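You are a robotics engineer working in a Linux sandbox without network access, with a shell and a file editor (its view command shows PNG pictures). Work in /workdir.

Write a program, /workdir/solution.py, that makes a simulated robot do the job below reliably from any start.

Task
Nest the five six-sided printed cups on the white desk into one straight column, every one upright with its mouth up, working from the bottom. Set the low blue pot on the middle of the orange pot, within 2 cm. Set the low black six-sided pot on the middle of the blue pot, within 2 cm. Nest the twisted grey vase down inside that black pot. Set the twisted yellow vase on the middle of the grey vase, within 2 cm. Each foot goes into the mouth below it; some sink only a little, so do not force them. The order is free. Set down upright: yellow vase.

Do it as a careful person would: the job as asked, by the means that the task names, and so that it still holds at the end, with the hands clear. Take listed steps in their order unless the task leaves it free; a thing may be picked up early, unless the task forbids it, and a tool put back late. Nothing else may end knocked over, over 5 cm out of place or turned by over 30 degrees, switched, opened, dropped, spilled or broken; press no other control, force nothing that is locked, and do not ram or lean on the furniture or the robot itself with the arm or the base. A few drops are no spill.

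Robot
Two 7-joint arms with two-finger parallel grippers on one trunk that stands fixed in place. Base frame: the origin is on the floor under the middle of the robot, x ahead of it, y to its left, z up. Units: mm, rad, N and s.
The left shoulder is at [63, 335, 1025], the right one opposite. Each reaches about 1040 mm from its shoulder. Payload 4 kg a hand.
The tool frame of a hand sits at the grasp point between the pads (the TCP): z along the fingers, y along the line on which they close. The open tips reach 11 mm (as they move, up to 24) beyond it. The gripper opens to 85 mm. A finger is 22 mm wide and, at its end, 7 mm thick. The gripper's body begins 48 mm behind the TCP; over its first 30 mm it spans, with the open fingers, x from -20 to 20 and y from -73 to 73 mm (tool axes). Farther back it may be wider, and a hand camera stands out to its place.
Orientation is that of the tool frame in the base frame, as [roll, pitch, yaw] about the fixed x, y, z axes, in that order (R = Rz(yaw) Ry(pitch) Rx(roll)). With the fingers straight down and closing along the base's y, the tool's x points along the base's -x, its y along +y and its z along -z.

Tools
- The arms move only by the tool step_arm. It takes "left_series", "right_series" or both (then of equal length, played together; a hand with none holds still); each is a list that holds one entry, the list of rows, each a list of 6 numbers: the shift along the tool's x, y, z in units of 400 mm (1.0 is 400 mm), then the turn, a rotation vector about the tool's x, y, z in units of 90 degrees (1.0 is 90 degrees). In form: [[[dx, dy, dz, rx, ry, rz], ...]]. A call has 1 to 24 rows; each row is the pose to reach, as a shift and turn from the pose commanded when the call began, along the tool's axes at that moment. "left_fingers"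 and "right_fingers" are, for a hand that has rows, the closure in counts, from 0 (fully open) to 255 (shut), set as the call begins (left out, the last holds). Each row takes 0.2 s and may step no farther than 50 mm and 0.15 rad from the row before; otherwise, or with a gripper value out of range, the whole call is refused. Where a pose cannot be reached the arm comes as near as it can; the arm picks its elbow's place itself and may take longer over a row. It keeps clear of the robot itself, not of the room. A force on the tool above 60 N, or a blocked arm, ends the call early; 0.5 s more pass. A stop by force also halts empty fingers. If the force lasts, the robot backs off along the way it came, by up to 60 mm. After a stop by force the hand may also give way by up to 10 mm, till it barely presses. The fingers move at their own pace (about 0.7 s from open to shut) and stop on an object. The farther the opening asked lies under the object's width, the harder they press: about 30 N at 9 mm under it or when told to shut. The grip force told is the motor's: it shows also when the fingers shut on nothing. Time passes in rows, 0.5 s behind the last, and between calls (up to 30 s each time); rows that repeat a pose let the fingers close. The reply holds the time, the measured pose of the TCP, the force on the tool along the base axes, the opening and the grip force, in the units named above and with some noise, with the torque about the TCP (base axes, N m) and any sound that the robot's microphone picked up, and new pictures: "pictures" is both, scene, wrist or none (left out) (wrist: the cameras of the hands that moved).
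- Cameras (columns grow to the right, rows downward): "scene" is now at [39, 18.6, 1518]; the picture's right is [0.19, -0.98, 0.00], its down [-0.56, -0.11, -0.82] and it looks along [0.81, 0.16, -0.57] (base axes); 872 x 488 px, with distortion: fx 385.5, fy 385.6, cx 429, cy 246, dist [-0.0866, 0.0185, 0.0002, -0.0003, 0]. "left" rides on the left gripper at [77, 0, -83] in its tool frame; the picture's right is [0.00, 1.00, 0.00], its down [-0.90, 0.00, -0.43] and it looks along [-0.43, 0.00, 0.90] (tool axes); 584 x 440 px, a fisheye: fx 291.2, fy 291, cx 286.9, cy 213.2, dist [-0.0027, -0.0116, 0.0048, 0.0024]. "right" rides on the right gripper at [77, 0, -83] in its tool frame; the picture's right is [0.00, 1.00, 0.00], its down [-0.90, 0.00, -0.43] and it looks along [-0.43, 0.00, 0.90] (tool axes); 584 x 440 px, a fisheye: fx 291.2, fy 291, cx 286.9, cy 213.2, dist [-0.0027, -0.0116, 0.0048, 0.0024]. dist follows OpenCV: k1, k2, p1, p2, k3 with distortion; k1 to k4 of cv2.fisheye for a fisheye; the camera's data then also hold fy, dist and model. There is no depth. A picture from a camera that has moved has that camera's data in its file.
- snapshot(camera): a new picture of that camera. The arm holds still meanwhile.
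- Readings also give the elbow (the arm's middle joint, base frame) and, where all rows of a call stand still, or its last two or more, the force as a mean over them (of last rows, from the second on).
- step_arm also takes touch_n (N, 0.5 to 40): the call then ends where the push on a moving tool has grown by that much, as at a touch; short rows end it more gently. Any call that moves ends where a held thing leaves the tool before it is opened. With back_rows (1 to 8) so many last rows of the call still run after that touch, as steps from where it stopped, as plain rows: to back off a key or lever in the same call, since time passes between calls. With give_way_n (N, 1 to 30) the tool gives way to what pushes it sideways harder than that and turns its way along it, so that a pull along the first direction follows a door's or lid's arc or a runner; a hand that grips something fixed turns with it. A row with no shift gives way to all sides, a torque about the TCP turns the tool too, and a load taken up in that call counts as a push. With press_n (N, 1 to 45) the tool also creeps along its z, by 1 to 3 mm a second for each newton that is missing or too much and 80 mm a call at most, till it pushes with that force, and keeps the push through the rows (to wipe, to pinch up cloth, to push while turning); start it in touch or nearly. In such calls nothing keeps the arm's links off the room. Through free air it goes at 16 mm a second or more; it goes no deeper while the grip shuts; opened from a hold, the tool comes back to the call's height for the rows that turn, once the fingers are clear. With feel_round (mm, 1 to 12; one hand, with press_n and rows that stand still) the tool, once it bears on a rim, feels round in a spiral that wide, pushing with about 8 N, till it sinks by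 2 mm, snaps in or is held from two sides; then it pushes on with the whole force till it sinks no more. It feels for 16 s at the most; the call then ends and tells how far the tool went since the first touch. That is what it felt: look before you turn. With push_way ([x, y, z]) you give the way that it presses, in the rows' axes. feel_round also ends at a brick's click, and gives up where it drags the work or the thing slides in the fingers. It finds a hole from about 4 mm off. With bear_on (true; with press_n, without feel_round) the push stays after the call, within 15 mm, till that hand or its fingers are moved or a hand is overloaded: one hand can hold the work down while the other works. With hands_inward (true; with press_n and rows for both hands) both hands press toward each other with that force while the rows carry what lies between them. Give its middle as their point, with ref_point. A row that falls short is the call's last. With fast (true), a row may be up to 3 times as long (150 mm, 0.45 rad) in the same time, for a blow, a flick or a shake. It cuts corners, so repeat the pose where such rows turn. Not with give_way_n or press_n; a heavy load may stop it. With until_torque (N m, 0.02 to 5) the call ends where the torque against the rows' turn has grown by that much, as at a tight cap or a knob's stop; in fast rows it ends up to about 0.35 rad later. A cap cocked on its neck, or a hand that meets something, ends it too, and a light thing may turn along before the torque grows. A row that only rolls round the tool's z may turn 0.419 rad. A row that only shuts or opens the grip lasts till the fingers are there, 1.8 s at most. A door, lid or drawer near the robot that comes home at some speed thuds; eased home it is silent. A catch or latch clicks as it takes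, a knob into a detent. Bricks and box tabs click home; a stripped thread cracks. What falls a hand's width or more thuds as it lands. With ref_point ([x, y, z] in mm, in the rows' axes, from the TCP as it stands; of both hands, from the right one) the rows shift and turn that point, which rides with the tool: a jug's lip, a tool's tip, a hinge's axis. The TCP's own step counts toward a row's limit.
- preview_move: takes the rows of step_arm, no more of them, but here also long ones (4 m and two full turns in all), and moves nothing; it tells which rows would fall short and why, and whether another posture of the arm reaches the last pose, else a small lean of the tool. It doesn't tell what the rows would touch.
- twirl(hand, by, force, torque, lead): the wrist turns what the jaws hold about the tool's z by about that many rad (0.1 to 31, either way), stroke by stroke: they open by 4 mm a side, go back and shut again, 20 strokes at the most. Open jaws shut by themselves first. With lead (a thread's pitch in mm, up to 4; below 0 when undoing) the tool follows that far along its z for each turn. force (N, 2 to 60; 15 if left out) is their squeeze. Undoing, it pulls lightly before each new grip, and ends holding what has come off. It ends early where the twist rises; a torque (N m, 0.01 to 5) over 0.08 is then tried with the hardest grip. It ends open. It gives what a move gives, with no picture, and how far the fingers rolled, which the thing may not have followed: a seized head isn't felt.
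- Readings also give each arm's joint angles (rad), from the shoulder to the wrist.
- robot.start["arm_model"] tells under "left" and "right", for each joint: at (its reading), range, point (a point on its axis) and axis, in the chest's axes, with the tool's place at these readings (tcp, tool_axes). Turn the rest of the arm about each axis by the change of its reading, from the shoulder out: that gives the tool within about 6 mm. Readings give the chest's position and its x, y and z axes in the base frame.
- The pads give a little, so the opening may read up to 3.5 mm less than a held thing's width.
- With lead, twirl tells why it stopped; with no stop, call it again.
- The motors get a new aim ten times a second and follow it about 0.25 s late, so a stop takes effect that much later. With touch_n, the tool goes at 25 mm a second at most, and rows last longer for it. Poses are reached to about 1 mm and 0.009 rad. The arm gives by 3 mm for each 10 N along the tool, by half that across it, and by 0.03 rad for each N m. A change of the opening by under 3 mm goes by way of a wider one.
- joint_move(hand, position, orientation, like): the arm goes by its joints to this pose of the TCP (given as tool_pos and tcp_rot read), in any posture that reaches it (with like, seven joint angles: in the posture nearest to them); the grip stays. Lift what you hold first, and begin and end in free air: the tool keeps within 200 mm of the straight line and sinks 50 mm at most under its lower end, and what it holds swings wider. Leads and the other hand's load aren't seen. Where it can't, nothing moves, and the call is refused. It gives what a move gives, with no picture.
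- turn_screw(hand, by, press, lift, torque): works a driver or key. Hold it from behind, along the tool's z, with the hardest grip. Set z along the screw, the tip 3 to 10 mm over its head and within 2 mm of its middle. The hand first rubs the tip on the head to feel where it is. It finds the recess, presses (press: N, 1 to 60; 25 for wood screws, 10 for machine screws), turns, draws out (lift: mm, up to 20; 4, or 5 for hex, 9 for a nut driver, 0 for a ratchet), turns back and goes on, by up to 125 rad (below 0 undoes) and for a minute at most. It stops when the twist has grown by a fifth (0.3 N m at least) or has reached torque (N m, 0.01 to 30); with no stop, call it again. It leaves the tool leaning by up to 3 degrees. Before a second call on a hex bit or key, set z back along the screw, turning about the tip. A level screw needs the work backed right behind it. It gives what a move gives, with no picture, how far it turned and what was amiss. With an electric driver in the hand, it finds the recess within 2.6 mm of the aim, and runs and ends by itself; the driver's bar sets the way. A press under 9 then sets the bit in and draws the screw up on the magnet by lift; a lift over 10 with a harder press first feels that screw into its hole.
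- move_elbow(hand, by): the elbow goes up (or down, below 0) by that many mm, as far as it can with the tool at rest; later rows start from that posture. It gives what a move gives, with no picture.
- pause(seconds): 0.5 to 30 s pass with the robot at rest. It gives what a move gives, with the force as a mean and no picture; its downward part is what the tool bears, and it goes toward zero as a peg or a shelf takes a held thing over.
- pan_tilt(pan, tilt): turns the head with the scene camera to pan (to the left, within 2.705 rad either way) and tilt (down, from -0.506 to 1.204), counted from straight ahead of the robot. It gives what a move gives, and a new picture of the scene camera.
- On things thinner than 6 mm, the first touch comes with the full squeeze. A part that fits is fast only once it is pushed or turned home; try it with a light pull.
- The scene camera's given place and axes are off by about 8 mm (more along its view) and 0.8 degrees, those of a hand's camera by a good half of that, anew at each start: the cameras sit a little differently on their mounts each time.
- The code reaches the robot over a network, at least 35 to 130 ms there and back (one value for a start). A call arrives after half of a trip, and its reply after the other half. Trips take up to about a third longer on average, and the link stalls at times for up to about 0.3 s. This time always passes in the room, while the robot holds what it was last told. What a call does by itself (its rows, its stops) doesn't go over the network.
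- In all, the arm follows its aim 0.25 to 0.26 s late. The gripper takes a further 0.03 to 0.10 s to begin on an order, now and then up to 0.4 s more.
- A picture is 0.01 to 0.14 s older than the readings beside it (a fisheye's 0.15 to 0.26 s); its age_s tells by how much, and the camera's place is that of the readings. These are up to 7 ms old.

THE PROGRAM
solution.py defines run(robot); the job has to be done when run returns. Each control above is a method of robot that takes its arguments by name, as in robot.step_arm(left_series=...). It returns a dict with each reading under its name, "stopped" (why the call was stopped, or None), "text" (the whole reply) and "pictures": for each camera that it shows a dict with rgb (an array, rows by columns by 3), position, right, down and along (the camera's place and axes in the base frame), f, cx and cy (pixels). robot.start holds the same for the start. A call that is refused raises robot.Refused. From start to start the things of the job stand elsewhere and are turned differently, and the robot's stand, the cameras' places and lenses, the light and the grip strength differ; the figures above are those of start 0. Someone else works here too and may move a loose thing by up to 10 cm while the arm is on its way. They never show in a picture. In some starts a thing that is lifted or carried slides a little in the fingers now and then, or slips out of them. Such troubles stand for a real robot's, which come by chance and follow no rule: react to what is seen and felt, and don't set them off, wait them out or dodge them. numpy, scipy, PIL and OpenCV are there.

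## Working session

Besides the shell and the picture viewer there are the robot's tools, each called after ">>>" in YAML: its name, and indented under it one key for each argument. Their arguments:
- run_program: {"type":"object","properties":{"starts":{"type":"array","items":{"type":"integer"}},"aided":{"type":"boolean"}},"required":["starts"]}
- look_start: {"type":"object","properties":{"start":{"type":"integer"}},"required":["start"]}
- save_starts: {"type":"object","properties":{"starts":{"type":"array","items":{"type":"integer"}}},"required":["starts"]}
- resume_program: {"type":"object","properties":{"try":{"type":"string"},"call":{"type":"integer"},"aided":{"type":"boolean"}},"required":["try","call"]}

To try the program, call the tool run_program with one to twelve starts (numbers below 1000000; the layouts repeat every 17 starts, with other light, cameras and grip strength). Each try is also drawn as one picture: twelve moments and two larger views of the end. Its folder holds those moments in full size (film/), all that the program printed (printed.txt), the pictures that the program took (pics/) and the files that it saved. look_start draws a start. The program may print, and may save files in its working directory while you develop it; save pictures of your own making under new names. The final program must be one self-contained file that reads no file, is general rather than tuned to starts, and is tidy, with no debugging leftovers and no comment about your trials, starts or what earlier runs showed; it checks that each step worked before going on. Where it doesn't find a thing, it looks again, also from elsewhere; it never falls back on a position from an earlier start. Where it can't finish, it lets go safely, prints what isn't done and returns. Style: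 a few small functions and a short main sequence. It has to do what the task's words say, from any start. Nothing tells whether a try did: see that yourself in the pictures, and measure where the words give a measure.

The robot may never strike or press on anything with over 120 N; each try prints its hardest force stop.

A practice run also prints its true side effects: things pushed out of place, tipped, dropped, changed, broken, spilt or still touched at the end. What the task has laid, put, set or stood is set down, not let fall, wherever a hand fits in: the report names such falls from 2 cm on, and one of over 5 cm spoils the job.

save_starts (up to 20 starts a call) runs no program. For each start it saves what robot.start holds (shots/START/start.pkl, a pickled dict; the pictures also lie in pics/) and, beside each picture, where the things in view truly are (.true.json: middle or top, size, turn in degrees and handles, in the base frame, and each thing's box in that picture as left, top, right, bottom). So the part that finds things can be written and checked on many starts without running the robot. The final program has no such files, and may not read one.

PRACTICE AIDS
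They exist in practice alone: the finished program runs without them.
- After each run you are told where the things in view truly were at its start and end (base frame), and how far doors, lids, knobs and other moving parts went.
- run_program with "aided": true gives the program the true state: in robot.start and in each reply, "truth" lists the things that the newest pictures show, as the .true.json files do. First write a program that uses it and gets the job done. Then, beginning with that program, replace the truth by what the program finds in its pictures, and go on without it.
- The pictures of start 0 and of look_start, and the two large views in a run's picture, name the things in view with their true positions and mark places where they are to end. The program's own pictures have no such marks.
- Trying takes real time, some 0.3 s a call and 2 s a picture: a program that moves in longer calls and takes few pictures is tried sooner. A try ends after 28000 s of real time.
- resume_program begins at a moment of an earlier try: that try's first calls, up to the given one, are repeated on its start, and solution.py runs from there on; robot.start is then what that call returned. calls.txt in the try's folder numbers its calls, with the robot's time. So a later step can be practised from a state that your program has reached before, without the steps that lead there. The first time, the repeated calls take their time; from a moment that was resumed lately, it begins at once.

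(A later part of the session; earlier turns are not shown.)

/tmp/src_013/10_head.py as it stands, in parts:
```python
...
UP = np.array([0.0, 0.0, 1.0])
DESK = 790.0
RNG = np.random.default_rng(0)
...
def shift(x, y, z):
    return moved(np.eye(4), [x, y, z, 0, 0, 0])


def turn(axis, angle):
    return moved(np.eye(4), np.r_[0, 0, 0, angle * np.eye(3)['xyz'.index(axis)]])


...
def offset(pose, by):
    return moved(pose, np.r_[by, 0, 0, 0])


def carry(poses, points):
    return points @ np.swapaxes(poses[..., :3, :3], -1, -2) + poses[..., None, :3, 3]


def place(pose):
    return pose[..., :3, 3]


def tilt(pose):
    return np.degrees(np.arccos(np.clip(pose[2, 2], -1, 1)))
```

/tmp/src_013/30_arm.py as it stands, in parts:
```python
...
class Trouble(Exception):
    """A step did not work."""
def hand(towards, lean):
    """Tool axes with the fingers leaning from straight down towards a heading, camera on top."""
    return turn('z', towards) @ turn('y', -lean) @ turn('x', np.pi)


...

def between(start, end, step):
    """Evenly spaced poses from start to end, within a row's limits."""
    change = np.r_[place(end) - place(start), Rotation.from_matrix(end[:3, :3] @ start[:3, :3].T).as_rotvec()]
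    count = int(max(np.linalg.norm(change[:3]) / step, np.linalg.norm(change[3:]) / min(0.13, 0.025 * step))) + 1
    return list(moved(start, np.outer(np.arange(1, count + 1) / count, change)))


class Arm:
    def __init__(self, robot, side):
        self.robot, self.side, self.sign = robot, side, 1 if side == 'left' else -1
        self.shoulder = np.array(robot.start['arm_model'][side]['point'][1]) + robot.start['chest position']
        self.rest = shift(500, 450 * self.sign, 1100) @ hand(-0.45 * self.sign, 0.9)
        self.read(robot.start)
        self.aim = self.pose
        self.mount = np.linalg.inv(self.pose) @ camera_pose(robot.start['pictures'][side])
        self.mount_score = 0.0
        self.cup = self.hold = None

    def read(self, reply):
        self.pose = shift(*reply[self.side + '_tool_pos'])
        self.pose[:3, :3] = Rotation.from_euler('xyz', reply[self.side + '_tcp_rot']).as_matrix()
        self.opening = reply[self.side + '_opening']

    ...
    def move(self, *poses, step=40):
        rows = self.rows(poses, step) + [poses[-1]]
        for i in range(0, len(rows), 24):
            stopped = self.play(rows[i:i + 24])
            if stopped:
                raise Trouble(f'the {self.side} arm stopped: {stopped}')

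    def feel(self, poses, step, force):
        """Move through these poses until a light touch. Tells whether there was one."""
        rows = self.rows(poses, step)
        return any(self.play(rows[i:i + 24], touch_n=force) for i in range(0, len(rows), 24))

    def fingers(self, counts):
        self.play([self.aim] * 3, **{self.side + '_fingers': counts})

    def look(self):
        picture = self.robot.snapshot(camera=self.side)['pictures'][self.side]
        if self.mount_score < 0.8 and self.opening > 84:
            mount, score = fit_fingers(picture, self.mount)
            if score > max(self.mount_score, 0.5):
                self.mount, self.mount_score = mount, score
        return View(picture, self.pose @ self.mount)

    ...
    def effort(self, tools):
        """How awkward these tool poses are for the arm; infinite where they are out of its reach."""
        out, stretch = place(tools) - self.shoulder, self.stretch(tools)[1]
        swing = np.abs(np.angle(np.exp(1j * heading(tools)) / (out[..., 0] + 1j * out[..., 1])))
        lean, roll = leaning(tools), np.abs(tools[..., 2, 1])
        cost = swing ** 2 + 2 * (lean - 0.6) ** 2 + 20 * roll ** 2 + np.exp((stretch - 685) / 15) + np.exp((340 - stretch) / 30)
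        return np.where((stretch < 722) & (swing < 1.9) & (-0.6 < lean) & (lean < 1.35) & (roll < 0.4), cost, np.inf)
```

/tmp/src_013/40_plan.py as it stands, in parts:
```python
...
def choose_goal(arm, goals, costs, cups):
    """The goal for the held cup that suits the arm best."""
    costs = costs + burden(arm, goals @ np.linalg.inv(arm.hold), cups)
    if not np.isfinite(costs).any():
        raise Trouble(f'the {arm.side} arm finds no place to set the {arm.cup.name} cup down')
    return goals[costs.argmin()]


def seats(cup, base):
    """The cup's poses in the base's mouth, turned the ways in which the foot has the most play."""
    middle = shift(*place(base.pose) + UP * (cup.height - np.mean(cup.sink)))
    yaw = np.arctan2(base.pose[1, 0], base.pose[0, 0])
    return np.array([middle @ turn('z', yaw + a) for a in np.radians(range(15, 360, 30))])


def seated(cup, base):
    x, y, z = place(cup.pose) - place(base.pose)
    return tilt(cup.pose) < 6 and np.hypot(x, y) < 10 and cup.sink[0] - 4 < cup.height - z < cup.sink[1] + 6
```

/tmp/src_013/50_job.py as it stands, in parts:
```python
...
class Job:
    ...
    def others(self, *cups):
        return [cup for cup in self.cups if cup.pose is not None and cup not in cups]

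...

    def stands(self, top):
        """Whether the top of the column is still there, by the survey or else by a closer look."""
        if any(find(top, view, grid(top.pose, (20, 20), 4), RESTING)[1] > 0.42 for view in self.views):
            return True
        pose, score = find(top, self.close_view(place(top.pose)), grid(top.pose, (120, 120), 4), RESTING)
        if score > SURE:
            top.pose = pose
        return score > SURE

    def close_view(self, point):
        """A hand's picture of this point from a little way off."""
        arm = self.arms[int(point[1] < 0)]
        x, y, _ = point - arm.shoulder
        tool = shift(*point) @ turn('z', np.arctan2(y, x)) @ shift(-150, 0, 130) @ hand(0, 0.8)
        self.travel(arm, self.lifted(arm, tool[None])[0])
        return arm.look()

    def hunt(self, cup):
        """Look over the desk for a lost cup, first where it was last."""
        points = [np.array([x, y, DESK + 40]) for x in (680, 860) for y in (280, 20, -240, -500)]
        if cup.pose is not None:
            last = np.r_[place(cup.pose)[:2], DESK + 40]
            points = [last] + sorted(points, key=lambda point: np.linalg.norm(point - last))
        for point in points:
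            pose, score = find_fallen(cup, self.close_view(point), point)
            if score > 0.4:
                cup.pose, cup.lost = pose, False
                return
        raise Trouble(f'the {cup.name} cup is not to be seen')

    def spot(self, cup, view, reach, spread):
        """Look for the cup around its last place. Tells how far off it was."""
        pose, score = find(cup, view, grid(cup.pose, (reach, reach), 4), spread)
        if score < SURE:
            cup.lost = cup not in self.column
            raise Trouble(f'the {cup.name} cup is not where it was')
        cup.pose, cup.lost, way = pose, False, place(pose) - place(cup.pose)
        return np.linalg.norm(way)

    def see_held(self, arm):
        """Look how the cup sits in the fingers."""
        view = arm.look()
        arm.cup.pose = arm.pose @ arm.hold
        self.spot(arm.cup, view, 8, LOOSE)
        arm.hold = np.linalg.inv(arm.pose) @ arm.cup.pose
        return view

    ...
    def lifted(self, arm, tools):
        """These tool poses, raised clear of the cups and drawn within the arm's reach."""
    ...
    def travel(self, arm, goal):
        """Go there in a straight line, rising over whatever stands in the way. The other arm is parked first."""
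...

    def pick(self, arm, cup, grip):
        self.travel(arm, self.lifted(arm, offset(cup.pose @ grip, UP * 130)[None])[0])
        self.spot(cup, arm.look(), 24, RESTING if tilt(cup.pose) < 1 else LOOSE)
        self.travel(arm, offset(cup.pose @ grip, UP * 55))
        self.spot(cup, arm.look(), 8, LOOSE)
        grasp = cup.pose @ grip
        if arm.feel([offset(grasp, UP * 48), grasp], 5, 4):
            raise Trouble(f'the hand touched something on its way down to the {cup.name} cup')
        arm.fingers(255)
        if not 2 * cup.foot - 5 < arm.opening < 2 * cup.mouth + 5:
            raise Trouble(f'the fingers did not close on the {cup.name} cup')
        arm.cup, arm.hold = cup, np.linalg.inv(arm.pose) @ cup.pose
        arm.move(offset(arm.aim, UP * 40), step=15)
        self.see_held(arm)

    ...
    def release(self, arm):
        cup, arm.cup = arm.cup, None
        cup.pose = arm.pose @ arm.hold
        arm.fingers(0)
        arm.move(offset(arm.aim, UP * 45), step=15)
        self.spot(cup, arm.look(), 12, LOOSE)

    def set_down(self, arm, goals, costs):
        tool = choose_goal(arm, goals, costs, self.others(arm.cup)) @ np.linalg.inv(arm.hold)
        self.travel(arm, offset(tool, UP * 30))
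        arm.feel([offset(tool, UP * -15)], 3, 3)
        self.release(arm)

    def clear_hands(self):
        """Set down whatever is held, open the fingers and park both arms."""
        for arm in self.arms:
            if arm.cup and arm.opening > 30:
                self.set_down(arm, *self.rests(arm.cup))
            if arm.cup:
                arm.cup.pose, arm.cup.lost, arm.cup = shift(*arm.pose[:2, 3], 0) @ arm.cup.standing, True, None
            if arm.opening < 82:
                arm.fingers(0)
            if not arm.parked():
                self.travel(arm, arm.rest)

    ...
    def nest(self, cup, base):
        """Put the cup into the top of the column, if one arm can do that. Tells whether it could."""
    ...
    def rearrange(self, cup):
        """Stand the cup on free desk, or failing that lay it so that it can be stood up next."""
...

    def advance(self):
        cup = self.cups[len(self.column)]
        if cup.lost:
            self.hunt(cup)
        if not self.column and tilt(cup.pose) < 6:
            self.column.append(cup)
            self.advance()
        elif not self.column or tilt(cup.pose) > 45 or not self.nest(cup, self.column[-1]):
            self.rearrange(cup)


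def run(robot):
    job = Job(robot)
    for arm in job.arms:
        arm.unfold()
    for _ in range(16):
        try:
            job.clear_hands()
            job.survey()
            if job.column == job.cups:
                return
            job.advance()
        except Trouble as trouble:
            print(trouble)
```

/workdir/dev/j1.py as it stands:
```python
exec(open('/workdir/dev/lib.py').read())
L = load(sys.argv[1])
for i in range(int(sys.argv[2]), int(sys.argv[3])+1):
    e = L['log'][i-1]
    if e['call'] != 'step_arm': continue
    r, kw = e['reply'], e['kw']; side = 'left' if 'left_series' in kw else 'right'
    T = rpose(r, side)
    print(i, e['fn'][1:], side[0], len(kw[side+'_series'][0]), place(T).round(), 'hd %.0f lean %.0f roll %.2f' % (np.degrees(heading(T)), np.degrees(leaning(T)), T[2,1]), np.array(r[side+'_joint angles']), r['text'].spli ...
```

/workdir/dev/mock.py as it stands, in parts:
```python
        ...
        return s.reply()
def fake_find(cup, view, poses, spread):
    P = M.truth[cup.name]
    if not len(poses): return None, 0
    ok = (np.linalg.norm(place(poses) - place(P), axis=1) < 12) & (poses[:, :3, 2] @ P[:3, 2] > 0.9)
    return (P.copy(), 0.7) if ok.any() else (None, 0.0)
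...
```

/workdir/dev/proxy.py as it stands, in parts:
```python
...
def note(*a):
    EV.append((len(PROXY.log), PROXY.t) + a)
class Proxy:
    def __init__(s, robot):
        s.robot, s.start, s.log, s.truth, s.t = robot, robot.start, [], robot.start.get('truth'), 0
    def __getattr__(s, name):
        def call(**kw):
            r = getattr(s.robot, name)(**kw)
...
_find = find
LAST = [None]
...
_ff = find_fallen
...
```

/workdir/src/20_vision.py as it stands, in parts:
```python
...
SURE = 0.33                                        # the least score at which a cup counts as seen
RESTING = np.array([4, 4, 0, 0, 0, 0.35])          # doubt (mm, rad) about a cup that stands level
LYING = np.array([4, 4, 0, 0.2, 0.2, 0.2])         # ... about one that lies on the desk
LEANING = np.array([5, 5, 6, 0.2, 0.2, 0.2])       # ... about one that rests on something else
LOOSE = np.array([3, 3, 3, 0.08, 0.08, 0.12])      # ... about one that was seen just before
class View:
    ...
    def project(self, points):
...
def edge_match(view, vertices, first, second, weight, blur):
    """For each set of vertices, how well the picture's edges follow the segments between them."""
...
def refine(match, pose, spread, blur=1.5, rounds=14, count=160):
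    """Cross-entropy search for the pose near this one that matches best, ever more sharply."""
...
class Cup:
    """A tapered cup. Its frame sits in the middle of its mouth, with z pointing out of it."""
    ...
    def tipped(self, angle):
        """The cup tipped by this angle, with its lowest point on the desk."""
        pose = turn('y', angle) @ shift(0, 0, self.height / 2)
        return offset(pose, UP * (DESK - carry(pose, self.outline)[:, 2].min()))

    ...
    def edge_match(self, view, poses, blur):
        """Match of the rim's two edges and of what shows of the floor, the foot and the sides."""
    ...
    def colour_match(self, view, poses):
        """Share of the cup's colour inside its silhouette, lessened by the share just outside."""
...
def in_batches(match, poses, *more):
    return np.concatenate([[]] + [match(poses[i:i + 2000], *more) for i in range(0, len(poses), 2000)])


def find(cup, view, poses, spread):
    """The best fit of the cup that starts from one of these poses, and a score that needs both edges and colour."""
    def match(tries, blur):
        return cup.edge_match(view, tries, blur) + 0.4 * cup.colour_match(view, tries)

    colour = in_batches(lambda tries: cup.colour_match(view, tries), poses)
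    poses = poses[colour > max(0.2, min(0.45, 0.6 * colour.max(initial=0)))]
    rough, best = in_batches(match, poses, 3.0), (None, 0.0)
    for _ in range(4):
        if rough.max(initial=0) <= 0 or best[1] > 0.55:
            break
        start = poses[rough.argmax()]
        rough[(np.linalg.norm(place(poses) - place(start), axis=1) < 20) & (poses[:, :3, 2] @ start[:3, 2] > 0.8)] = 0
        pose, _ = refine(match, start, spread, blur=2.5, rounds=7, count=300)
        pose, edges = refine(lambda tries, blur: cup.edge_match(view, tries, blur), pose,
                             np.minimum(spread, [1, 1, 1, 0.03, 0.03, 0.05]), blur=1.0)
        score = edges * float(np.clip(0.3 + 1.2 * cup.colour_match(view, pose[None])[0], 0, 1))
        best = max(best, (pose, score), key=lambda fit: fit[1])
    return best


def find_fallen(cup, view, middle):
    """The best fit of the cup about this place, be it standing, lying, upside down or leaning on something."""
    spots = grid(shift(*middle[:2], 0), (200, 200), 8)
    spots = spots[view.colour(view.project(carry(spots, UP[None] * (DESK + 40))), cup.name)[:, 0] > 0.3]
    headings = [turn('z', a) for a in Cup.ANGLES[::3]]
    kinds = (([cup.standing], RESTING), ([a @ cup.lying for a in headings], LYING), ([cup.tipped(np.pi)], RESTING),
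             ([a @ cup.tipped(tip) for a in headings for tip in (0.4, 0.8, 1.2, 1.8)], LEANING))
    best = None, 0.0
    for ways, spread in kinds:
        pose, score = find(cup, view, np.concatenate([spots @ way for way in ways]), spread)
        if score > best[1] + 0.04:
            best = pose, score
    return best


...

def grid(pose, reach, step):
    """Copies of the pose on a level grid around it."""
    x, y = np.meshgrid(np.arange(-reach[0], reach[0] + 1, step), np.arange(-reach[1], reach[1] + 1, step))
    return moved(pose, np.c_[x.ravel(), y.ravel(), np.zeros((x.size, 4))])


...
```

View /workdir/pics/v2.png

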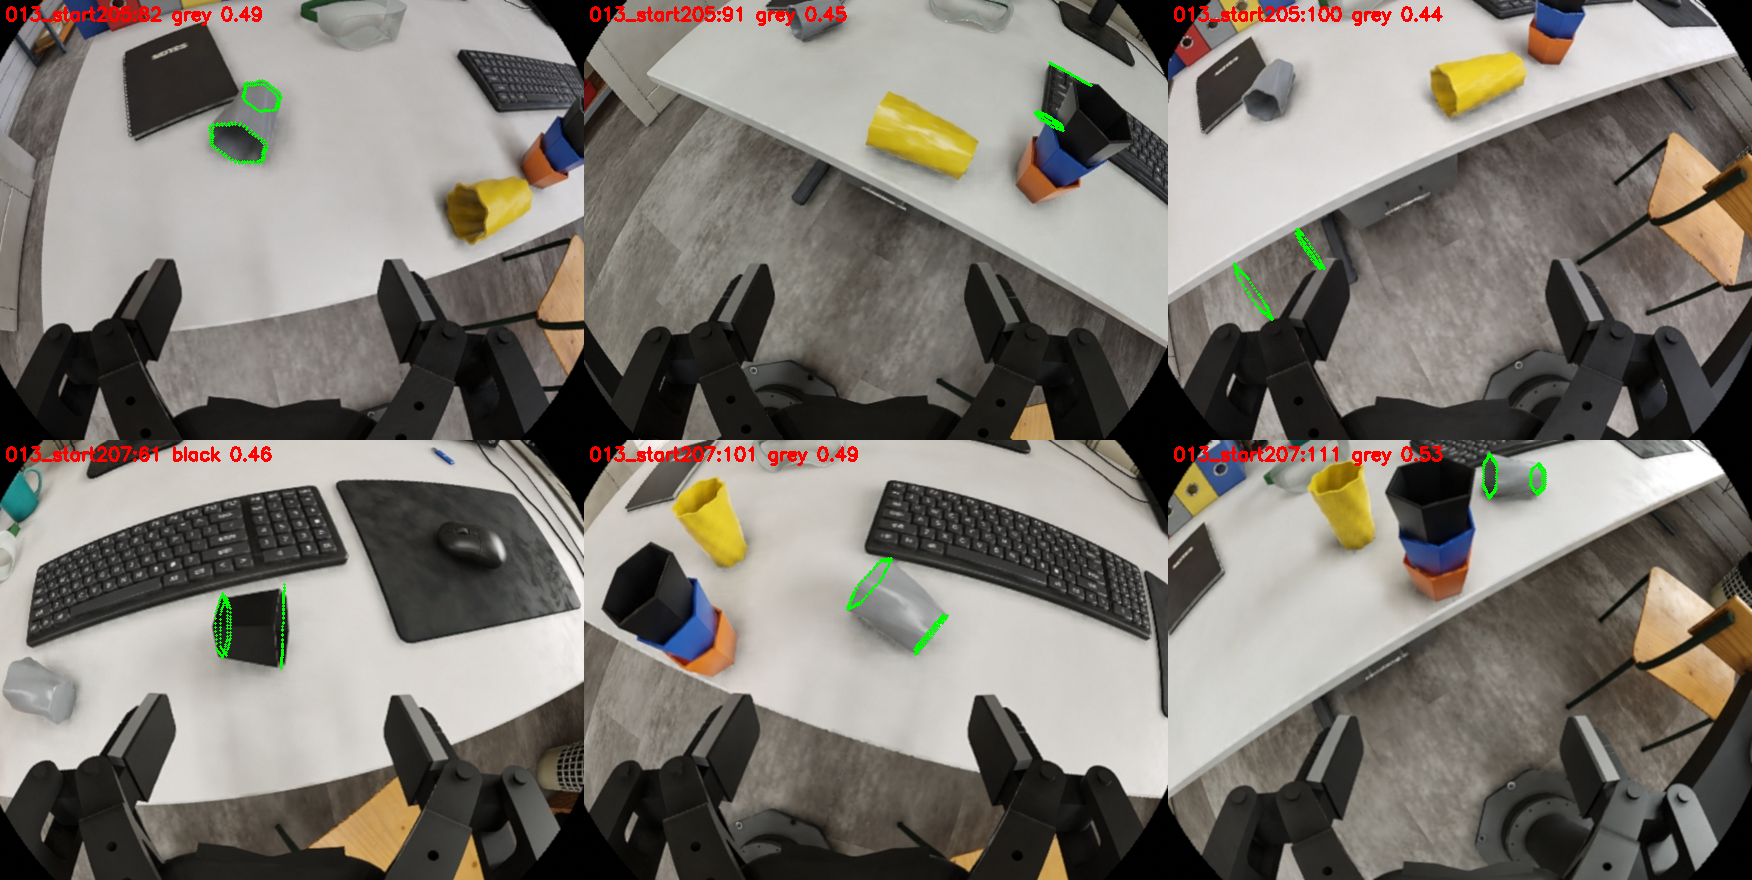

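```bash
cd /workdir; python3 - <<'E'
p='src/20_vision.py'; s=open(p).read()
a=s.index('def find(cup'); b=s.index('def grid')
s=s[:a]+'''def find(cup, poses, spread, *views):
    """The best fit of the cup that starts from one of these poses, and a score that needs both edges and colour."""
    def edges(tries, blur):
        return np.mean([cup.edge_match(view, tries, blur) for view in views], 0)

    def colour(tries):
        return np.mean([cup.colour_match(view, tries) for view in views], 0)

    def both(tries, blur):
        return edges(tries, blur) + 0.4 * colour(tries)

    shares = in_batches(colour, poses)
    poses = poses[shares > max(0.2, min(0.45, 0.6 * shares.max(initial=0)))]
    rough, best = in_batches(both, poses, 3.0), (None, 0.0)
    for _ in range(4):
        if rough.max(initial=0) <= 0 or best[1] > 0.55:
            break
        start = poses[rough.argmax()]
        rough[(np.linalg.norm(place(poses) - place(start), axis=1) < 20) & (poses[:, :3, 2] @ start[:3, 2] > 0.8)] = 0
        pose, _ = refine(both, start, spread, blur=2.5, rounds=7, count=300)
        pose, score = refine(edges, pose, np.minimum(spread, [1, 1, 1, 0.03, 0.03, 0.05]), blur=1.0)
        score *= float(np.clip(0.3 + 1.2 * colour(pose[None])[0], 0, 1))
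        best = max(best, (pose, score), key=lambda fit: fit[1])
    return best


def find_fallen(cup, middle, views):
    """The best fit of the cup about this place, be it standing, lying, upside down or leaning on something."""
    spots = grid(shift(*middle[:2], 0), (200, 200), 8)
    middles = carry(spots, UP[None] * (DESK + 40))
    spots = spots[np.min([view.colour(view.project(middles), cup.name)[:, 0] for view in views], 0) > 0.3]
    headings = [turn('z', a) for a in Cup.ANGLES[::3]]
    kinds = (([cup.standing], RESTING), ([a @ cup.lying for a in headings], LYING), ([cup.tipped(np.pi)], RESTING),
             ([a @ cup.tipped(tip) for a in headings for tip in (0.4, 0.8, 1.2, 1.8)], LEANING))
    best = None, 0.0
    for ways, spread in kinds:
        pose, score = find(cup, np.concatenate([spots @ way for way in ways]), spread, *views)
        if score > best[1] + 0.03:
            best = pose, score
    return best


def agree(cup, pose, views):
    """The cup as the nearest view shows it about this pose, and how well the best two views agree on it."""
    fits = [find(cup, grid(pose, (20, 20), 4), RESTING, view) for view in views]
    seen = [(np.linalg.norm(place(view.pose) - place(pose)), i) for i, view in enumerate(views) if fits[i][1] > SURE]
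    return fits[min(seen)[1]][0] if seen else None, np.mean(sorted(score for _, score in fits)[-2:])


def find_standing(cup, views):
    """Where on the desk the views agree that the cup stands, or None."""
    poses = grid(shift(780, -50, 0) @ cup.standing, (280, 650), 7)
    middles = carry(poses, UP[None] * -cup.height / 2)
    poses = poses[sum(view.colour(view.project(middles), cup.name)[:, 0] > 0.15 for view in views) >= 2]
    best = None, SURE
    for view in views:
        pose, score = find(cup, poses, RESTING, view)
        if score > SURE:
            best = max(best, agree(cup, pose, views), key=lambda fit: fit[1])
        if best[1] > 0.5:
            break
    return best[0]


'''+s[b:]
open(p,'w').write(s)

p='src/30_arm.py'; s=open(p).read()
s=s.replace('''def between(start''','''def drawn_back(tool, way):
    """The tool moved off its work, half upwards and half backwards, so that the camera still sees the work."""
    direction = UP - tool[:3, 2]
    return offset(tool, way * direction / np.linalg.norm(direction))


def between(start''')
s=s.replace('''        self.cup = self.hold = None

''','''        self.cup = self.hold = None
        self.tried = []

''',1)
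s=s.replace('''        return np.where((stretch < 722)''','''        for old in self.tried:                                   # a grasp that has to be repeated is varied
            cost += 4 * np.exp(-(((tools - old)[..., :3, :] / [0.5, 0.5, 0.5, 30]) ** 2).sum((-1, -2)))
        return np.where((stretch < 722)''')
open(p,'w').write(s)

p='src/50_job.py'; s=open(p).read()
a=s.index('    def stands'); b=s.index('    def see_held')
s=s[:a]+'''    def stands(self, top):
        """Whether the top of the column is still there, by the survey or else by a closer look."""
        if any(find(top, grid(top.pose, (20, 20), 4), RESTING, view)[1] > 0.42 for view in self.views):
            return True
        pose, score = find(top, grid(top.pose, (120, 120), 4), RESTING, *self.close_views(place(top.pose)))
        if score > SURE:
            top.pose = pose
        return score > SURE

    def close_views(self, point):
        """Two pictures of this point by one hand, from a little way off."""
        arm = self.arms[int(point[1] < 0)]
        x, y, _ = point - arm.shoulder
        views = []
        for swing in np.array([-0.3, 0.3]) + RNG.uniform(-0.2, 0.2):
            tool = shift(max(point[0], 660), *point[1:]) @ turn('z', np.arctan2(y, x) + swing) @ shift(-150, 0, 130)
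            self.travel(arm, self.lifted(arm, (tool @ hand(0, 0.8))[None])[0])
            views.append(arm.look())
        return views

    def searches(self, cup):
        """Fits of a lost cup, look by look: in the column's mouth, where it was last, then all over the desk."""
        last = np.r_[[750, 0] if cup.pose is None else place(cup.pose)[:2], DESK + 40]
        if self.column and np.hypot(*(place(self.column[-1].pose) - last)[:2]) < 90:
            seat = seats(cup, self.column[-1])[0]
            yield find(cup, grid(seat, (30, 30), 5), LEANING, *self.close_views(place(seat)))
        points = [np.array([x, y, DESK + 40]) for x in (680, 860) for y in (280, 20, -240, -500)]
        for point in sorted([last] + points, key=lambda point: np.linalg.norm(point - last)):
            yield find_fallen(cup, point, self.close_views(point))

    def hunt(self, cup):
        for pose, score in self.searches(cup):
            if score > 0.38:
                cup.pose, cup.lost = pose, False
                return
        raise Trouble(f'the {cup.name} cup is not to be seen')

    def spot(self, cup, view, reach, spread):
        """Look for the cup around its last place. Tells how far off it was."""
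        pose, score = find(cup, grid(cup.pose, (reach, reach), 4), spread, view)
        if score < SURE:
            cup.lost = cup not in self.column
            raise Trouble(f'the {cup.name} cup is not where it was')
        cup.pose, cup.lost, way = pose, False, place(pose) - place(cup.pose)
        return np.linalg.norm(way)

'''+s[b:]
a=s.index('    def pick'); b=s.index('        arm.fingers(255)')
s=s[:a]+'''    def pick(self, arm, cup, grip):
        arm.tried.append(cup.pose @ grip)
        for way, spread in ((130, RESTING if tilt(cup.pose) < 1 else LOOSE), (55, LOOSE)):
            self.travel(arm, self.lifted(arm, drawn_back(cup.pose @ grip, way)[None])[0])
            if self.spot(cup, arm.look(), 100, spread) > 25:
                raise Trouble(f'the {cup.name} cup has moved')
        grasp = cup.pose @ grip
        arm.feel([drawn_back(grasp, 48), grasp], 5, 4)
        if np.linalg.norm(place(arm.pose) - place(grasp)) > 8:
            raise Trouble(f'the hand touched something on its way down to the {cup.name} cup')
'''+s[b:]
s=s.replace('''        arm.move(offset(arm.aim, UP * 45), step=15)
        self.spot(cup, arm.look(), 12, LOOSE)''','''        arm.move(drawn_back(arm.aim, 50), step=15)
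        self.spot(cup, arm.look(), 24, LOOSE)''')
s=s.replace('''        self.travel(arm, offset(tool, UP * 30))
        arm.feel([offset(tool, UP * -15)], 3, 3)''','''        self.travel(arm, offset(tool, UP * 55))
        self.see_held(arm)
        tool = choose_goal(arm, goals, costs, self.others(arm.cup)) @ np.linalg.inv(arm.hold)
        arm.feel([offset(tool, UP * -15)], 3, 3)''') if False else s
s=s.replace('''        self.travel(arm, offset(tool, UP * 30))
        arm.feel([offset(tool, UP * -15)], 3, 3)''','''        self.travel(arm, offset(tool, UP * 50))
        arm.feel([offset(tool, UP * -15)], 3, 3)''')
s=s.replace('''                arm.cup.pose, arm.cup.lost, arm.cup = shift(*arm.pose[:2, 3], 0) @ arm.cup.standing, True, None
''','''                ahead = arm.pose @ shift(0, 0, 60)
                arm.cup.pose, arm.cup.lost, arm.cup = shift(*ahead[:2, 3], 0) @ arm.cup.standing, True, None
''')
a=s.index('    def advance')
s=s[:a]+'''    def advance(self):
        """One step towards getting the next cup onto the column."""
        cup = self.cups[len(self.column)]
        if cup.lost:
            self.hunt(cup)
        if seated(cup, self.column[-1]) if self.column else tilt(cup.pose) < 6:
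            self.column.append(cup)
        elif not self.column or tilt(cup.pose) > 45 or not self.nest(cup, self.column[-1]):
            self.rearrange(cup)

    def attempt(self, *steps):
        """Take these steps until one fails. Tells whether all of them worked."""
        try:
            for step in steps:
                step()
        except (Trouble, self.robot.Refused) as trouble:
            print(trouble)
            return False
        return True


def run(robot):
    job = Job(robot)
    job.attempt(*(arm.unfold for arm in job.arms))
    for _ in range(25):
        if job.attempt(job.clear_hands, job.survey):
            if job.column == job.cups:
                return
            job.attempt(job.advance)
    job.attempt(job.clear_hands)
    print('not in the column:', ', '.join(cup.name for cup in job.cups[len(job.column):]))
'''
open(p,'w').write(s)

p='dev/proxy.py'; s=open(p).read()
s=s.replace('''def find(cup, view, poses, spread):
    LAST[0] = _find(cup, view, poses, spread)''','''def find(*a):
    LAST[0] = _find(*a)''')
s=s.replace('''def find_fallen(cup, view, middle):
    r = _ff(cup, view, middle)
    note('spot', 'hunt', cup.name, shift(*middle), r[0], r[1], view.pose, PROXY.truth)''','''def find_fallen(cup, middle, views):
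    r = _ff(cup, middle, views)
    note('spot', 'hunt', cup.name, shift(*middle), r[0], r[1], views[-1].pose, PROXY.truth)''')
s=s.replace("robot.start.get('truth'), 0\n","robot.start.get('truth'), 0\n        s.Refused = robot.Refused\n")
open(p,'w').write(s)
p='dev/mock.py'; s=open(p).read()
s=s.replace('def fake_find(cup, view, poses, spread):','def fake_find(cup, poses, spread, *views):').replace('def find_fallen(cup, view, middle)','def find_fallen(cup, middle, views)')
open(p,'w').write(s)
E
python3 dev/mock.py plain 3; python3 dev/mock.py lying 8; python3 dev/mock.py up 3
```

```text
0  OK 53 st650 1s  4
1  OK 53 st666 1s  4
2  OK 53 st629 1s  4
0 blue [654. 150.] h-68  OK 68 st697 1s l:blu t81 L-6>t0 L75 5
1 black [ 686. -416.] h91  OK 72 st667 1s r:bla t81 L-6>t0 L75 5
2 grey [ 638. -170.] h-5  OK 67 st712 1s r:gre t84 L-9>t0 L75 5
3 yellow [618. 117.] h15  OK 66 st727 1s l:yel t86 L-11>t0 L75 5
4 blue [664.  25.] h41  OK 65 st718 1s l:blu t81 L-6>t0 L75 5
5 black [ 603. -115.] h122  OK 66 st636 1s r:bla t81 L-6>t0 L75 5
6 grey [ 895. -122.] h-103 not in the column: grey, yellow;the grey cup is out of reach FAIL 32 st652 4s  2
7 yellow [817. 208.] h-126  OK 71 st693 1s l:yel t86 L71>t0 L-15 5
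0 blue [654. 150.] h-68  OK 78 st697 2s l:blu t180 L-25>t81 L74 l:blu t81 L-6>t0 L75 6
1 black [ 686. -416.] h91  OK 83 st703 1s r:bla t180 L-25>t81 L74 r:bla t81 L-6>t0 L75 6
2 grey [ 638. -170.] h-5  OK 77 st685 2s r:gre t180 L-25>t84 L71 r:gre t84 L-9>t0 L75 6
```

```bash
cd /workdir; dev/build.sh dev/x3.py dev/proxy.py; cat dev/build.sh; python3 -c "import ast;ast.parse(open('solution.py').read())"
```

```text
866 solution.py
#!/bin/bash
cd /workdir
cat src/[0-9]*.py "$@" > solution.py && python3 -c "import ast;ast.parse(open('solution.py').read())" && wc -l solution.py
```

>>> run_program:
  starts: [205,208,209,210]
  aided: true

```text
start 205: the program ran to its end; ended at 335 s after 164 calls; force stops 0; side effects: g printed pot tipped; g printed vase tipped; picture: runs/014_start205/film.png
truly, at the start (base frame, mm): printed pot middle [850.0, 9.0, 817.0], turned -86.0 degrees; printed pot middle [741.0, -180.0, 817.0], turned -51.0 degrees; printed pot middle [711.0, -331.0, 817.0], turned 61.0 degrees; printed vase middle [728.0, 275.0, 829.0], turned 46.0 degrees; printed vase middle [872.0, -84.0, 843.0], turned -2.0 degrees
truly, at the end (base frame, mm): printed pot middle [765.0, 138.0, 823.0], turned 170.0 degrees; printed pot middle [741.0, -180.0, 817.0], turned -51.0 degrees; printed pot middle [711.0, -331.0, 817.0], turned 61.0 degrees; printed vase middle [690.0, -456.0, 817.0], turned 2.0 degrees; printed vase middle [872.0, -84.0, 843.0], turned -2.0 degrees
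the left arm stopped: it fell short
the left arm stopped: it fell short
the left arm stopped: it fell short
the left arm stopped: it fell short
the left arm stopped: it fell short
the left arm stopped: it fell short
the left arm stopped: it fell short
the left arm stopped: it fell short
the left arm stopped: it fell short
the left arm stopped: it fell short
the left arm stopped: it fell short
the left arm stopped: it fell short
the left arm stopped: it fell short
the left arm stopped: it fell short
the left arm stopped: it fell short
the left arm stopped: it fell short
the left arm stopped: it fell short
the left arm stopped: it fell short
the left arm stopped: it fell short
the left arm stopped: it fell short
the left arm stopped: it fell short
the left arm stopped: it fell short
the left arm stopped: it fell short
the left arm stopped: it fell short
not in the column: blue, black, grey, yellow

start 208: the program ran to its end; ended at 372 s after 179 calls; force stops 0; side effects: none; picture: runs/014_start208/film.png
truly, at the start (base frame, mm): printed pot middle [715.0, -10.0, 817.0], turned 169.0 degrees; printed pot middle [703.0, -113.0, 817.0], turned 80.0 degrees; printed pot middle [698.0, -285.0, 817.0], turned 35.0 degrees; printed vase middle [683.0, 328.0, 829.0], turned -69.0 degrees; printed vase middle [864.0, -103.0, 843.0], turned 80.0 degrees
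truly, at the end (base frame, mm): printed pot middle [705.0, -113.0, 862.0], turned 65.0 degrees; printed pot middle [705.0, -113.0, 817.0], turned 80.0 degrees; printed pot middle [705.0, -112.0, 906.0], turned 50.0 degrees; printed vase middle [705.0, -112.0, 921.0], turned -174.0 degrees; printed vase middle [706.0, -112.0, 997.0], turned 76.0 degrees
the fingers did not close on the yellow cup

start 209: the program ran to its end; ended at 813 s after 380 calls; force stops 0; side effects: g printed vase tipped; g printed vase on the floor; picture: runs/014_start209/film.png
truly, at the start (base frame, mm): printed pot middle [670.0, 228.0, 817.0], turned 41.0 degrees; printed pot middle [648.0, 5.0, 817.0], turned 154.0 degrees; printed pot middle [652.0, -413.0, 817.0], turned -147.0 degrees; printed vase middle [674.0, 398.0, 829.0], turned 103.0 degrees; printed vase middle [834.0, -4.0, 843.0], turned 50.0 degrees
truly, at the end (base frame, mm): printed pot middle [639.0, -5.0, 862.0], turned -13.0 degrees; printed pot middle [639.0, -5.0, 817.0], turned 152.0 degrees; printed pot middle [640.0, -4.0, 906.0], turned 32.0 degrees; printed vase middle [640.0, -5.0, 921.0], turned 77.0 degrees; printed vase middle [754.0, 101.0, 28.0], turned 5.0 degrees
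the hand touched something on its way down to the black cup
the hand touched something on its way down to the black cup
the hand touched something on its way down to the black cup
the hand touched something on its way down to the black cup
the hand touched something on its way down to the black cup
the hand touched something on its way down to the black cup
the hand touched something on its way down to the black cup
the hand touched something on its way down to the black cup
the hand touched something on its way down to the black cup
the hand touched something on its way down to the black cup
the hand touched something on its way down to the black cup
the hand touched something on its way down to the black cup
the hand touched something on its way down to the black cup
the hand touched something on its way down to the black cup
the hand touched something on its way down to the black cup
the hand touched something on its way down to the black cup
the yellow cup is not where it was
the yellow cup is not to be seen
the left arm stopped: it fell short
not in the column: yellow

start 210: the program ran to its end; ended at 355 s after 166 calls; force stops 0; side effects: none; picture: runs/014_start210/film.png
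truly, at the start (base frame, mm): printed pot middle [701.0, 135.0, 817.0], turned 79.0 degrees; printed pot middle [890.0, -13.0, 817.0], turned -77.0 degrees; printed pot middle [714.0, -262.0, 817.0], turned -140.0 degrees; printed vase middle [783.0, 277.0, 829.0], turned 35.0 degrees; printed vase middle [846.0, 105.0, 843.0], turned 52.0 degrees
truly, at the end (base frame, mm): printed pot middle [893.0, -9.0, 862.0], turned 58.0 degrees; printed pot middle [892.0, -9.0, 817.0], turned -77.0 degrees; printed pot middle [894.0, -9.0, 906.0], turned -137.0 degrees; printed vase middle [894.0, -9.0, 921.0], turned 30.0 degrees; printed vase middle [895.0, -9.0, 998.0], turned 53.0 degrees
the blue cup is not where it was
the right arm stopped: stopped in row 11 (right hand): the held thing left the tool; the commanded pose is now the measured one
```

```bash
cd /workdir; python3 dev/ev.py 014_start205 | grep -v survey | cut -c1-150 | head -34; python3 dev/j1.py 014_start205 34 60
```

```text
== /workdir/runs/014_start205 164 calls
7 14.0 LAY grey [ 700. -460.] 71
10 28.2 pick grey s0.63 d[-1.3 -2.5  0. ] tilt0.0 err [ 0.2 -1.  -0. ] tt0
12 30.8 pick grey s0.73 d[-0.8  0.2  0. ] tilt0.4 err [-0.3 -0.9  0.1] tt0
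16 37.6 see_held grey s0.77 d[-0.   0.4  0. ] tilt0.4 err [-1.1 -0.5 -0. ] tt0
22 53.8 release grey s0.57 d[-10.    4.   -1.2] tilt84.4 err [0.5 0.2 1.2] tt84
23 57.8 LAY blue [760. 140.] -109
25 62.2 pick blue s0.61 d[-1.2 -0.8  0. ] tilt0.0 err [0.1 1.7 0.4] tt0
27 64.7 pick blue s0.78 d[-0.7 -0.6 -0. ] tilt0.3 err [-0.6  1.3  0.3] tt0
31 70.8 see_held blue s0.80 d[ 0.5 -0.6 -0.2] tilt0.4 err [-0.7  0.5  0.1] tt0
36 83.0 release blue s0.75 d[ 4.8 -2.4 -2. ] tilt82.2 err [-0.1  0.3  0. ] tt82
47 105.0 hunt blue s0.68 d[ 1.9 -0.  -6.5] tilt82.8 err [ 1.6  0.4 -2.9] tt82
48 110.5 trouble the left arm stopped: it fell short
53 121.1 trouble the left arm stopped: it fell short
58 130.8 trouble the left arm stopped: it fell short
63 140.9 trouble the left arm stopped: it fell short
68 150.4 trouble the left arm stopped: it fell short
73 159.6 trouble the left arm stopped: it fell short
78 170.0 trouble the left arm stopped: it fell short
83 179.4 trouble the left arm stopped: it fell short
88 189.1 trouble the left arm stopped: it fell short
93 198.2 trouble the left arm stopped: it fell short
98 208.4 trouble the left arm stopped: it fell short
103 217.7 trouble the left arm stopped: it fell short
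108 227.5 trouble the left arm stopped: it fell short
113 237.1 trouble the left arm stopped: it fell short
118 247.4 trouble the left arm stopped: it fell short
123 256.7 trouble the left arm stopped: it fell short
128 266.1 trouble the left arm stopped: it fell short
133 275.4 trouble the left arm stopped: it fell short
138 285.3 trouble the left arm stopped: it fell short
143 294.8 trouble the left arm stopped: it fell short
148 304.6 trouble the left arm stopped: it fell short
153 313.6 trouble the left arm stopped: it fell short
34 ['play', 'fingers'] l 3 [752. 117. 829.] hd -108 lean -6 roll -0.16 [ 0.58  1.15  0.78  0.79 -0.65  1.21  1.8 ] 
35 ['play', 'move'] l 5 [748. 115. 879.] hd -108 lean -6 roll -0.16 [ 0.57  1.1   0.78  0.73 -0.61  1.31  1.78] 
37 ['play', 'move'] l 17 [ 499.  452. 1101.] hd -26 lean 52 roll 0.00 [ 0.07  0.12  0.98  2.   -1.12  1.15  1.88] 
44 ['play', 'move'] l 13 [632. 197. 960.] hd -35 lean 46 roll 0.00 [ 0.49  0.49  0.67  1.98 -1.6   0.72  1.93] 
46 ['play', 'move'] l 9 [606. 114. 960.] hd -1 lean 46 roll 0.00 [ 1.09  0.49  0.71  1.99 -2.21 -0.09  1.69] 
48 ['play', 'move'] l 19 [676. 119. 956.] hd -52 lean 20 roll -0.01 [-0.24  1.35 -1.91  1.19 -1.61 -1.62  3.06] 
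49 ['play', 'move'] l 15 [ 499.  448. 1099.] hd -26 lean 52 roll -0.00 [-1.2   1.53 -2.6   1.97 -1.7  -1.66  2.75] 
53 ['play', 'move'] l 18 [ 570.  352. 1066.] hd -49 lean 32 roll -0.05 [-0.68  1.5  -2.6   1.6  -1.58 -2.05  3.06] 
54 ['play', 'move'] l 9 [ 500.  448. 1099.] hd -26 lean 52 roll -0.00 [-1.23  1.52 -2.58  1.97 -1.72 -1.62  2.76] 
58 ['play', 'move'] l 17 [ 570.  359. 1069.] hd -48 lean 36 roll -0.04 [-0.69  1.54 -2.65  1.63 -1.57 -2.04  3.06] 
59 ['play', 'move'] l 7 [ 498.  450. 1100.] hd -26 lean 51 roll -0.00 [-1.21  1.53 -2.61  1.97 -1.71 -1.66  2.75] 
```

```bash
cd /workdir; python3 dev/ev.py 014_start209 | cut -c1-170 | awk 'NR<48 || NR>88'
```

```text
== /workdir/runs/014_start209 380 calls
7 15.4 LAY black [760. 100.] -174
9 26.4 pick black s0.66 d[-0.1 -0.7 -0. ] tilt0.0 err [-0.7 -1.3  0.3] tt0
11 29.0 pick black s0.78 d[0.4 0.2 1.7] tilt0.5 err [-0.1 -1.   2.1] tt0
15 35.4 see_held black s0.84 d[ 1.1 -0.3 -0.2] tilt0.4 err [ 0.1 -0.6  1.2] tt0
21 49.8 release black s0.65 d[ 1.1 -1.3 -0.1] tilt82.6 err [-0.8 -0.1 -0.7] tt82
22 56.0 LAY blue [ 740. -260.] 45
24 61.4 pick blue s0.59 d[ 1.9 -0.   0. ] tilt0.0 err [-0.4 -0.9  0.3] tt0
26 64.0 pick blue s0.81 d[-0.6  0.1 -0.5] tilt0.2 err [-1.  -1.  -0.1] tt0
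30 70.3 see_held blue s0.86 d[0.3 0.8 0.2] tilt0.4 err [-0.9 -0.4 -0. ] tt0
35 83.6 release blue s0.79 d[-1.9  3.6 -1.5] tilt82.1 err [-1.1 -1.  -0.4] tt82
39 89.1 survey col 0 ora[646, 4, 845] blu[758, -237, 826]t82 bla[733, 96, 827]t83 gre[672, 397, 868] yel[834, -5, 896]
42 95.0 survey col 1 ora[646, 4, 845] blu[758, -237, 826]t82 bla[733, 96, 827]t83 gre[672, 397, 868] yel[834, -5, 896]
46 103.7 hunt blue s0.62 d[-0.3  0.7 -2.4] tilt81.3 err [-1.3 -0.3  0.4] tt82
48 109.5 pick blue s0.73 d[ 0.4 -0.8 -1.7] tilt81.7 err [-1.1 -1.  -1. ] tt82
50 112.0 pick blue s0.78 d[-0.1  0.2  0.4] tilt82.1 err [-1.1 -0.9 -0.5] tt82
54 119.7 see_held blue s0.73 d[-0.1  0.5  1.3] tilt82.3 err [-0.8 -0.5  1.2] tt82
59 131.9 release blue s0.82 d[ 0.1 -0.3 -0.2] tilt0.2 err [-1.   0.6  0.2] tt0
63 137.8 survey col 1 ora[646, 4, 845] blu[720, -360, 845] bla[733, 96, 827]t83 gre[672, 397, 868] yel[834, -5, 896]
65 145.7 pick blue s0.76 d[ 0.4 -0.  -0. ] tilt0.2 err [-0.6  0.6  0.2] tt0
67 148.4 pick blue s0.90 d[-0.4 -0.1  0.9] tilt0.2 err [-0.9  0.4  1.1] tt0
71 154.6 see_held blue s0.87 d[0.7 0.7 0. ] tilt0.2 err [-0.8 -0.1  0.4] tt0
73 158.8 see_held blue s0.82 d[-0.1 -0.1  0.1] tilt0.2 err [-1.2 -0.1  0.3] tt0
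73 158.8 bring orange s0.82 d[ 1.4  0.8 -0. ] tilt0.0 err [-0.8 -0.4  0.3] tt0
75 161.1 see_held blue s0.84 d[-2.3 -0.8  0.5] tilt12.9 err [-1.1 -0.5  0.7] tt13
77 168.6 INSERT blue rel15 right sunk 9.0 off [-0.1  0.4] F[-0.1, 0.5, 1.1] touch
80 171.5 release blue s0.83 d[-0.1  0.4 -0.3] tilt0.2 err [-0.9  0.2  0.8] tt0
84 177.7 survey col 2 ora[647, 5, 845] blu[647, 5, 890] bla[733, 96, 827]t83 gre[672, 397, 868] yel[834, -5, 896]
88 186.6 hunt black s0.52 d[-0.8  0.  -4. ] tilt81.6 err [-1.7  0.1 -2. ] tt82
90 194.8 pick black s0.68 d[ 0.3 -0.5 -0.7] tilt82.3 err [-1.3 -0.8 -2.3] tt82
92 197.2 pick black s0.70 d[-0.4  0.2  1.2] tilt82.1 err [-1.8 -0.6 -1.3] tt82
93 201.2 trouble the hand touched something on its way down to the black cup
97 206.9 survey col 2 ora[647, 5, 845] blu[647, 5, 890] bla[732, 96, 826]t82 gre[672, 397, 868] yel[834, -5, 896]
99 216.3 pick black s0.59 d[0.8 0.1 0.2] tilt82.4 err [-0.9 -0.3 -0.9] tt82
101 218.8 pick black s0.74 d[-0.1 -0.4 -0.9] tilt82.2 err [-1.1 -0.8 -1.9] tt82
102 223.0 trouble the hand touched something on its way down to the black cup
106 229.6 survey col 2 ora[647, 5, 845] blu[647, 5, 890] bla[733, 95, 826]t82 gre[672, 397, 868] yel[834, -5, 896]
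108 237.2 pick black s0.57 d[-1.5 -1.  -2.2] tilt82.5 err [-0.6 -0.5 -3. ] tt82
110 239.7 pick black s0.70 d[-0.4 -0.1  1.3] tilt82.3 err [-1.  -0.5 -1.8] tt82
111 244.2 trouble the hand touched something on its way down to the black cup
115 249.5 survey col 2 ora[647, 5, 845] blu[647, 5, 890] bla[731, 94, 825]t82 gre[672, 397, 868] yel[834, -5, 896]
117 258.3 pick black s0.57 d[ 0.8 -0.1  0.2] tilt82.7 err [-0.2 -0.5 -1.4] tt82
119 260.7 pick black s0.73 d[-0.6  0.4  0.3] tilt82.5 err [-0.8 -0.2 -1.2] tt82
120 265.2 trouble the hand touched something on its way down to the black cup
124 271.8 survey col 2 ora[647, 5, 845] blu[647, 5, 890] bla[731, 95, 825]t82 gre[672, 397, 868] yel[834, -5, 896]
126 279.3 pick black s0.58 d[-0.1 -0.3 -1.4] tilt82.5 err [-1.  -0.5 -2.6] tt82
128 281.7 pick black s0.71 d[-0.4  0.1  0.9] tilt82.3 err [-1.4 -0.5 -1.9] tt82
223 505.7 survey col 2 ora[647, 5, 845] blu[647, 5, 890] bla[731, 95, 825]t82 gre[672, 397, 868] yel[834, -5, 896]
225 513.8 pick black s0.60 d[ 0.5  0.3 -0.2] tilt82.8 err [-0.4 -0.1 -2. ] tt82
227 516.3 pick black s0.73 d[-0.5 -0.   1.1] tilt82.6 err [-0.9  0.  -0.9] tt82
228 521.0 trouble the hand touched something on its way down to the black cup
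232 527.7 survey col 2 ora[647, 5, 845] blu[647, 5, 890] bla[731, 95, 826]t83 gre[672, 397, 868] yel[834, -5, 896]
234 535.3 pick black s0.56 d[ 0.4 -0.6 -1.4] tilt82.7 err [-0.5 -0.8 -2.2] tt82
236 537.8 pick black s0.70 d[-0.4  0.3  0.3] tilt82.4 err [-1.  -0.5 -2.1] tt82
240 546.2 see_held black s0.82 d[ 0.6 -0.8  0.9] tilt82.3 err [-1.3 -0.1 -0.4] tt82
245 559.3 release black s0.70 d[-0.4 -0.5 -0.3] tilt0.0 err [0.1 0.  1.3] tt0
249 565.0 survey col 2 ora[647, 5, 845] blu[647, 5, 890] bla[680, 239, 846] gre[672, 397, 868] yel[834, -5, 896]
251 571.8 pick black s0.50 d[-1.6 -0.6 -0. ] tilt0.0 err [-1.4 -0.6  1.3] tt0
253 574.5 pick black s0.77 d[ 0.1  0.  -0.6] tilt0.2 err [-1.4 -0.7  0.7] tt0
257 580.7 see_held black s0.61 d[ 0.6 -0.6  0.6] tilt0.3 err [-1.4 -0.3  1. ] tt0
259 584.1 see_held black s0.71 d[ 0.1 -0.1 -0. ] tilt0.3 err [-0.9 -0.   1.2] tt0
259 584.1 bring blue s0.65 d[ -8.3 -10.    0. ] tilt0.2 err [-0.2  0.2  0.8] tt2
261 586.9 see_held black s0.73 d[-0.   0.1 -0. ] tilt11.9 err [-1.4  0.3  0. ] tt12
263 594.5 INSERT black rel45 left sunk 10.3 off [-0.1  0.3] F[-0.8, 0.3, 0.5] touch
266 597.4 release black s0.87 d[-0.2 -0.4 -0.1] tilt0.2 err [-1.4  0.3  0.1] tt0
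270 603.0 survey col 3 ora[647, 5, 845] blu[639, -5, 890] bla[639, -5, 934] gre[672, 397, 868] yel[834, -5, 896]
272 609.1 pick grey s0.70 d[ 0.4  0.1 -0. ] tilt0.0 err [-1.7 -0.6  0. ] tt0
274 611.7 pick grey s0.80 d[0.4 0.4 0.3] tilt0.3 err [-1.4 -0.4  0.3] tt0
278 618.1 see_held grey s0.66 d[ 0.5 -0.6  0.2] tilt0.4 err [-1.1 -0.1  0. ] tt0
280 623.0 see_held grey s0.58 d[-0.   0.1  0.1] tilt0.2 err [-1.   0.6 -0. ] tt0
280 623.0 bring black s0.56 d[-0.2  0.5  0. ] tilt0.2 err [-1.6  0.8  0.1] tt0
282 625.3 see_held grey s0.67 d[-0. -0. -0.] tilt12.3 err [-0.8  0.9 -0. ] tt12
285 636.7 INSERT grey rel45 left sunk 51.9 off [-0.5  0.2] F[0.8, 0.4, 0.5] touch
288 639.8 release grey s0.75 d[ 0.  -0.2 -0.3] tilt0.1 err [-1.2  0.8  0.3] tt0
292 645.4 survey col 4 ora[647, 5, 845] blu[639, -5, 890] bla[638, -4, 934] gre[638, -4, 960] yel[834, -5, 896]
294 652.4 pick yellow s0.64 d[ 0.1  0.7 -0. ] tilt0.0 err [-0.1 -0.8 -0. ] tt0
296 654.8 pick yellow s0.77 d[-1.  -0.3  0.8] tilt0.1 err [-1.  -1.1  0.8] tt0
300 661.3 see_held yellow s0.74 d[0.4 0.2 0.2] tilt0.3 err [-0.4 -0.3  0.3] tt0
302 665.8 see_held yellow s0.71 d[ -0.2  -0.1 -14.7] tilt0.7 err [-0.7 -0.9  0.8] tt1
302 665.8 bring grey s0.68 d[ 0.4 -1.  -0. ] tilt0.1 err [-0.8 -0.3  0.3] tt0
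304 668.2 see_held yellow s0.74 d[ 0.1 -0.1 -0.1] tilt11.9 err [-0.9 -0.9  0.7] tt12
306 675.6 INSERT yellow rel45 right sunk 4.5 off [0.9 0.7] F[0.3, -0.1, 0.3] touch
309 678.7 trouble the yellow cup is not where it was
309 678.7 release yellow none
313 683.9 survey col 4 ora[647, 5, 845] blu[639, -5, 890] bla[638, -4, 934] gre[638, -5, 960] yel[639, -5, 1062]
321 700.6 hunt yellow none
326 710.4 hunt yellow none
330 717.3 hunt yellow none
335 727.5 hunt yellow s0.08 d[-135.3 -143.6   -6.3] tilt84.0 err [-146.8 -373.     1.1] tt0
340 739.8 hunt yellow none
345 749.1 hunt yellow none
350 758.2 hunt yellow none
355 767.5 hunt yellow s0.19 d[-136.3  -26.5   -6.3] tilt95.6 err [-141.6 -546.8   11.8] tt0
359 777.2 hunt yellow none
359 777.2 trouble the yellow cup is not to be seen
363 781.1 survey col 4 ora[647, 5, 845] blu[639, -5, 890] bla[638, -4, 934] gre[638, -5, 960] yel[639, -5, 1062]
371 793.5 hunt yellow none
376 803.2 hunt yellow none
379 809.3 trouble the left arm stopped: it fell short
```

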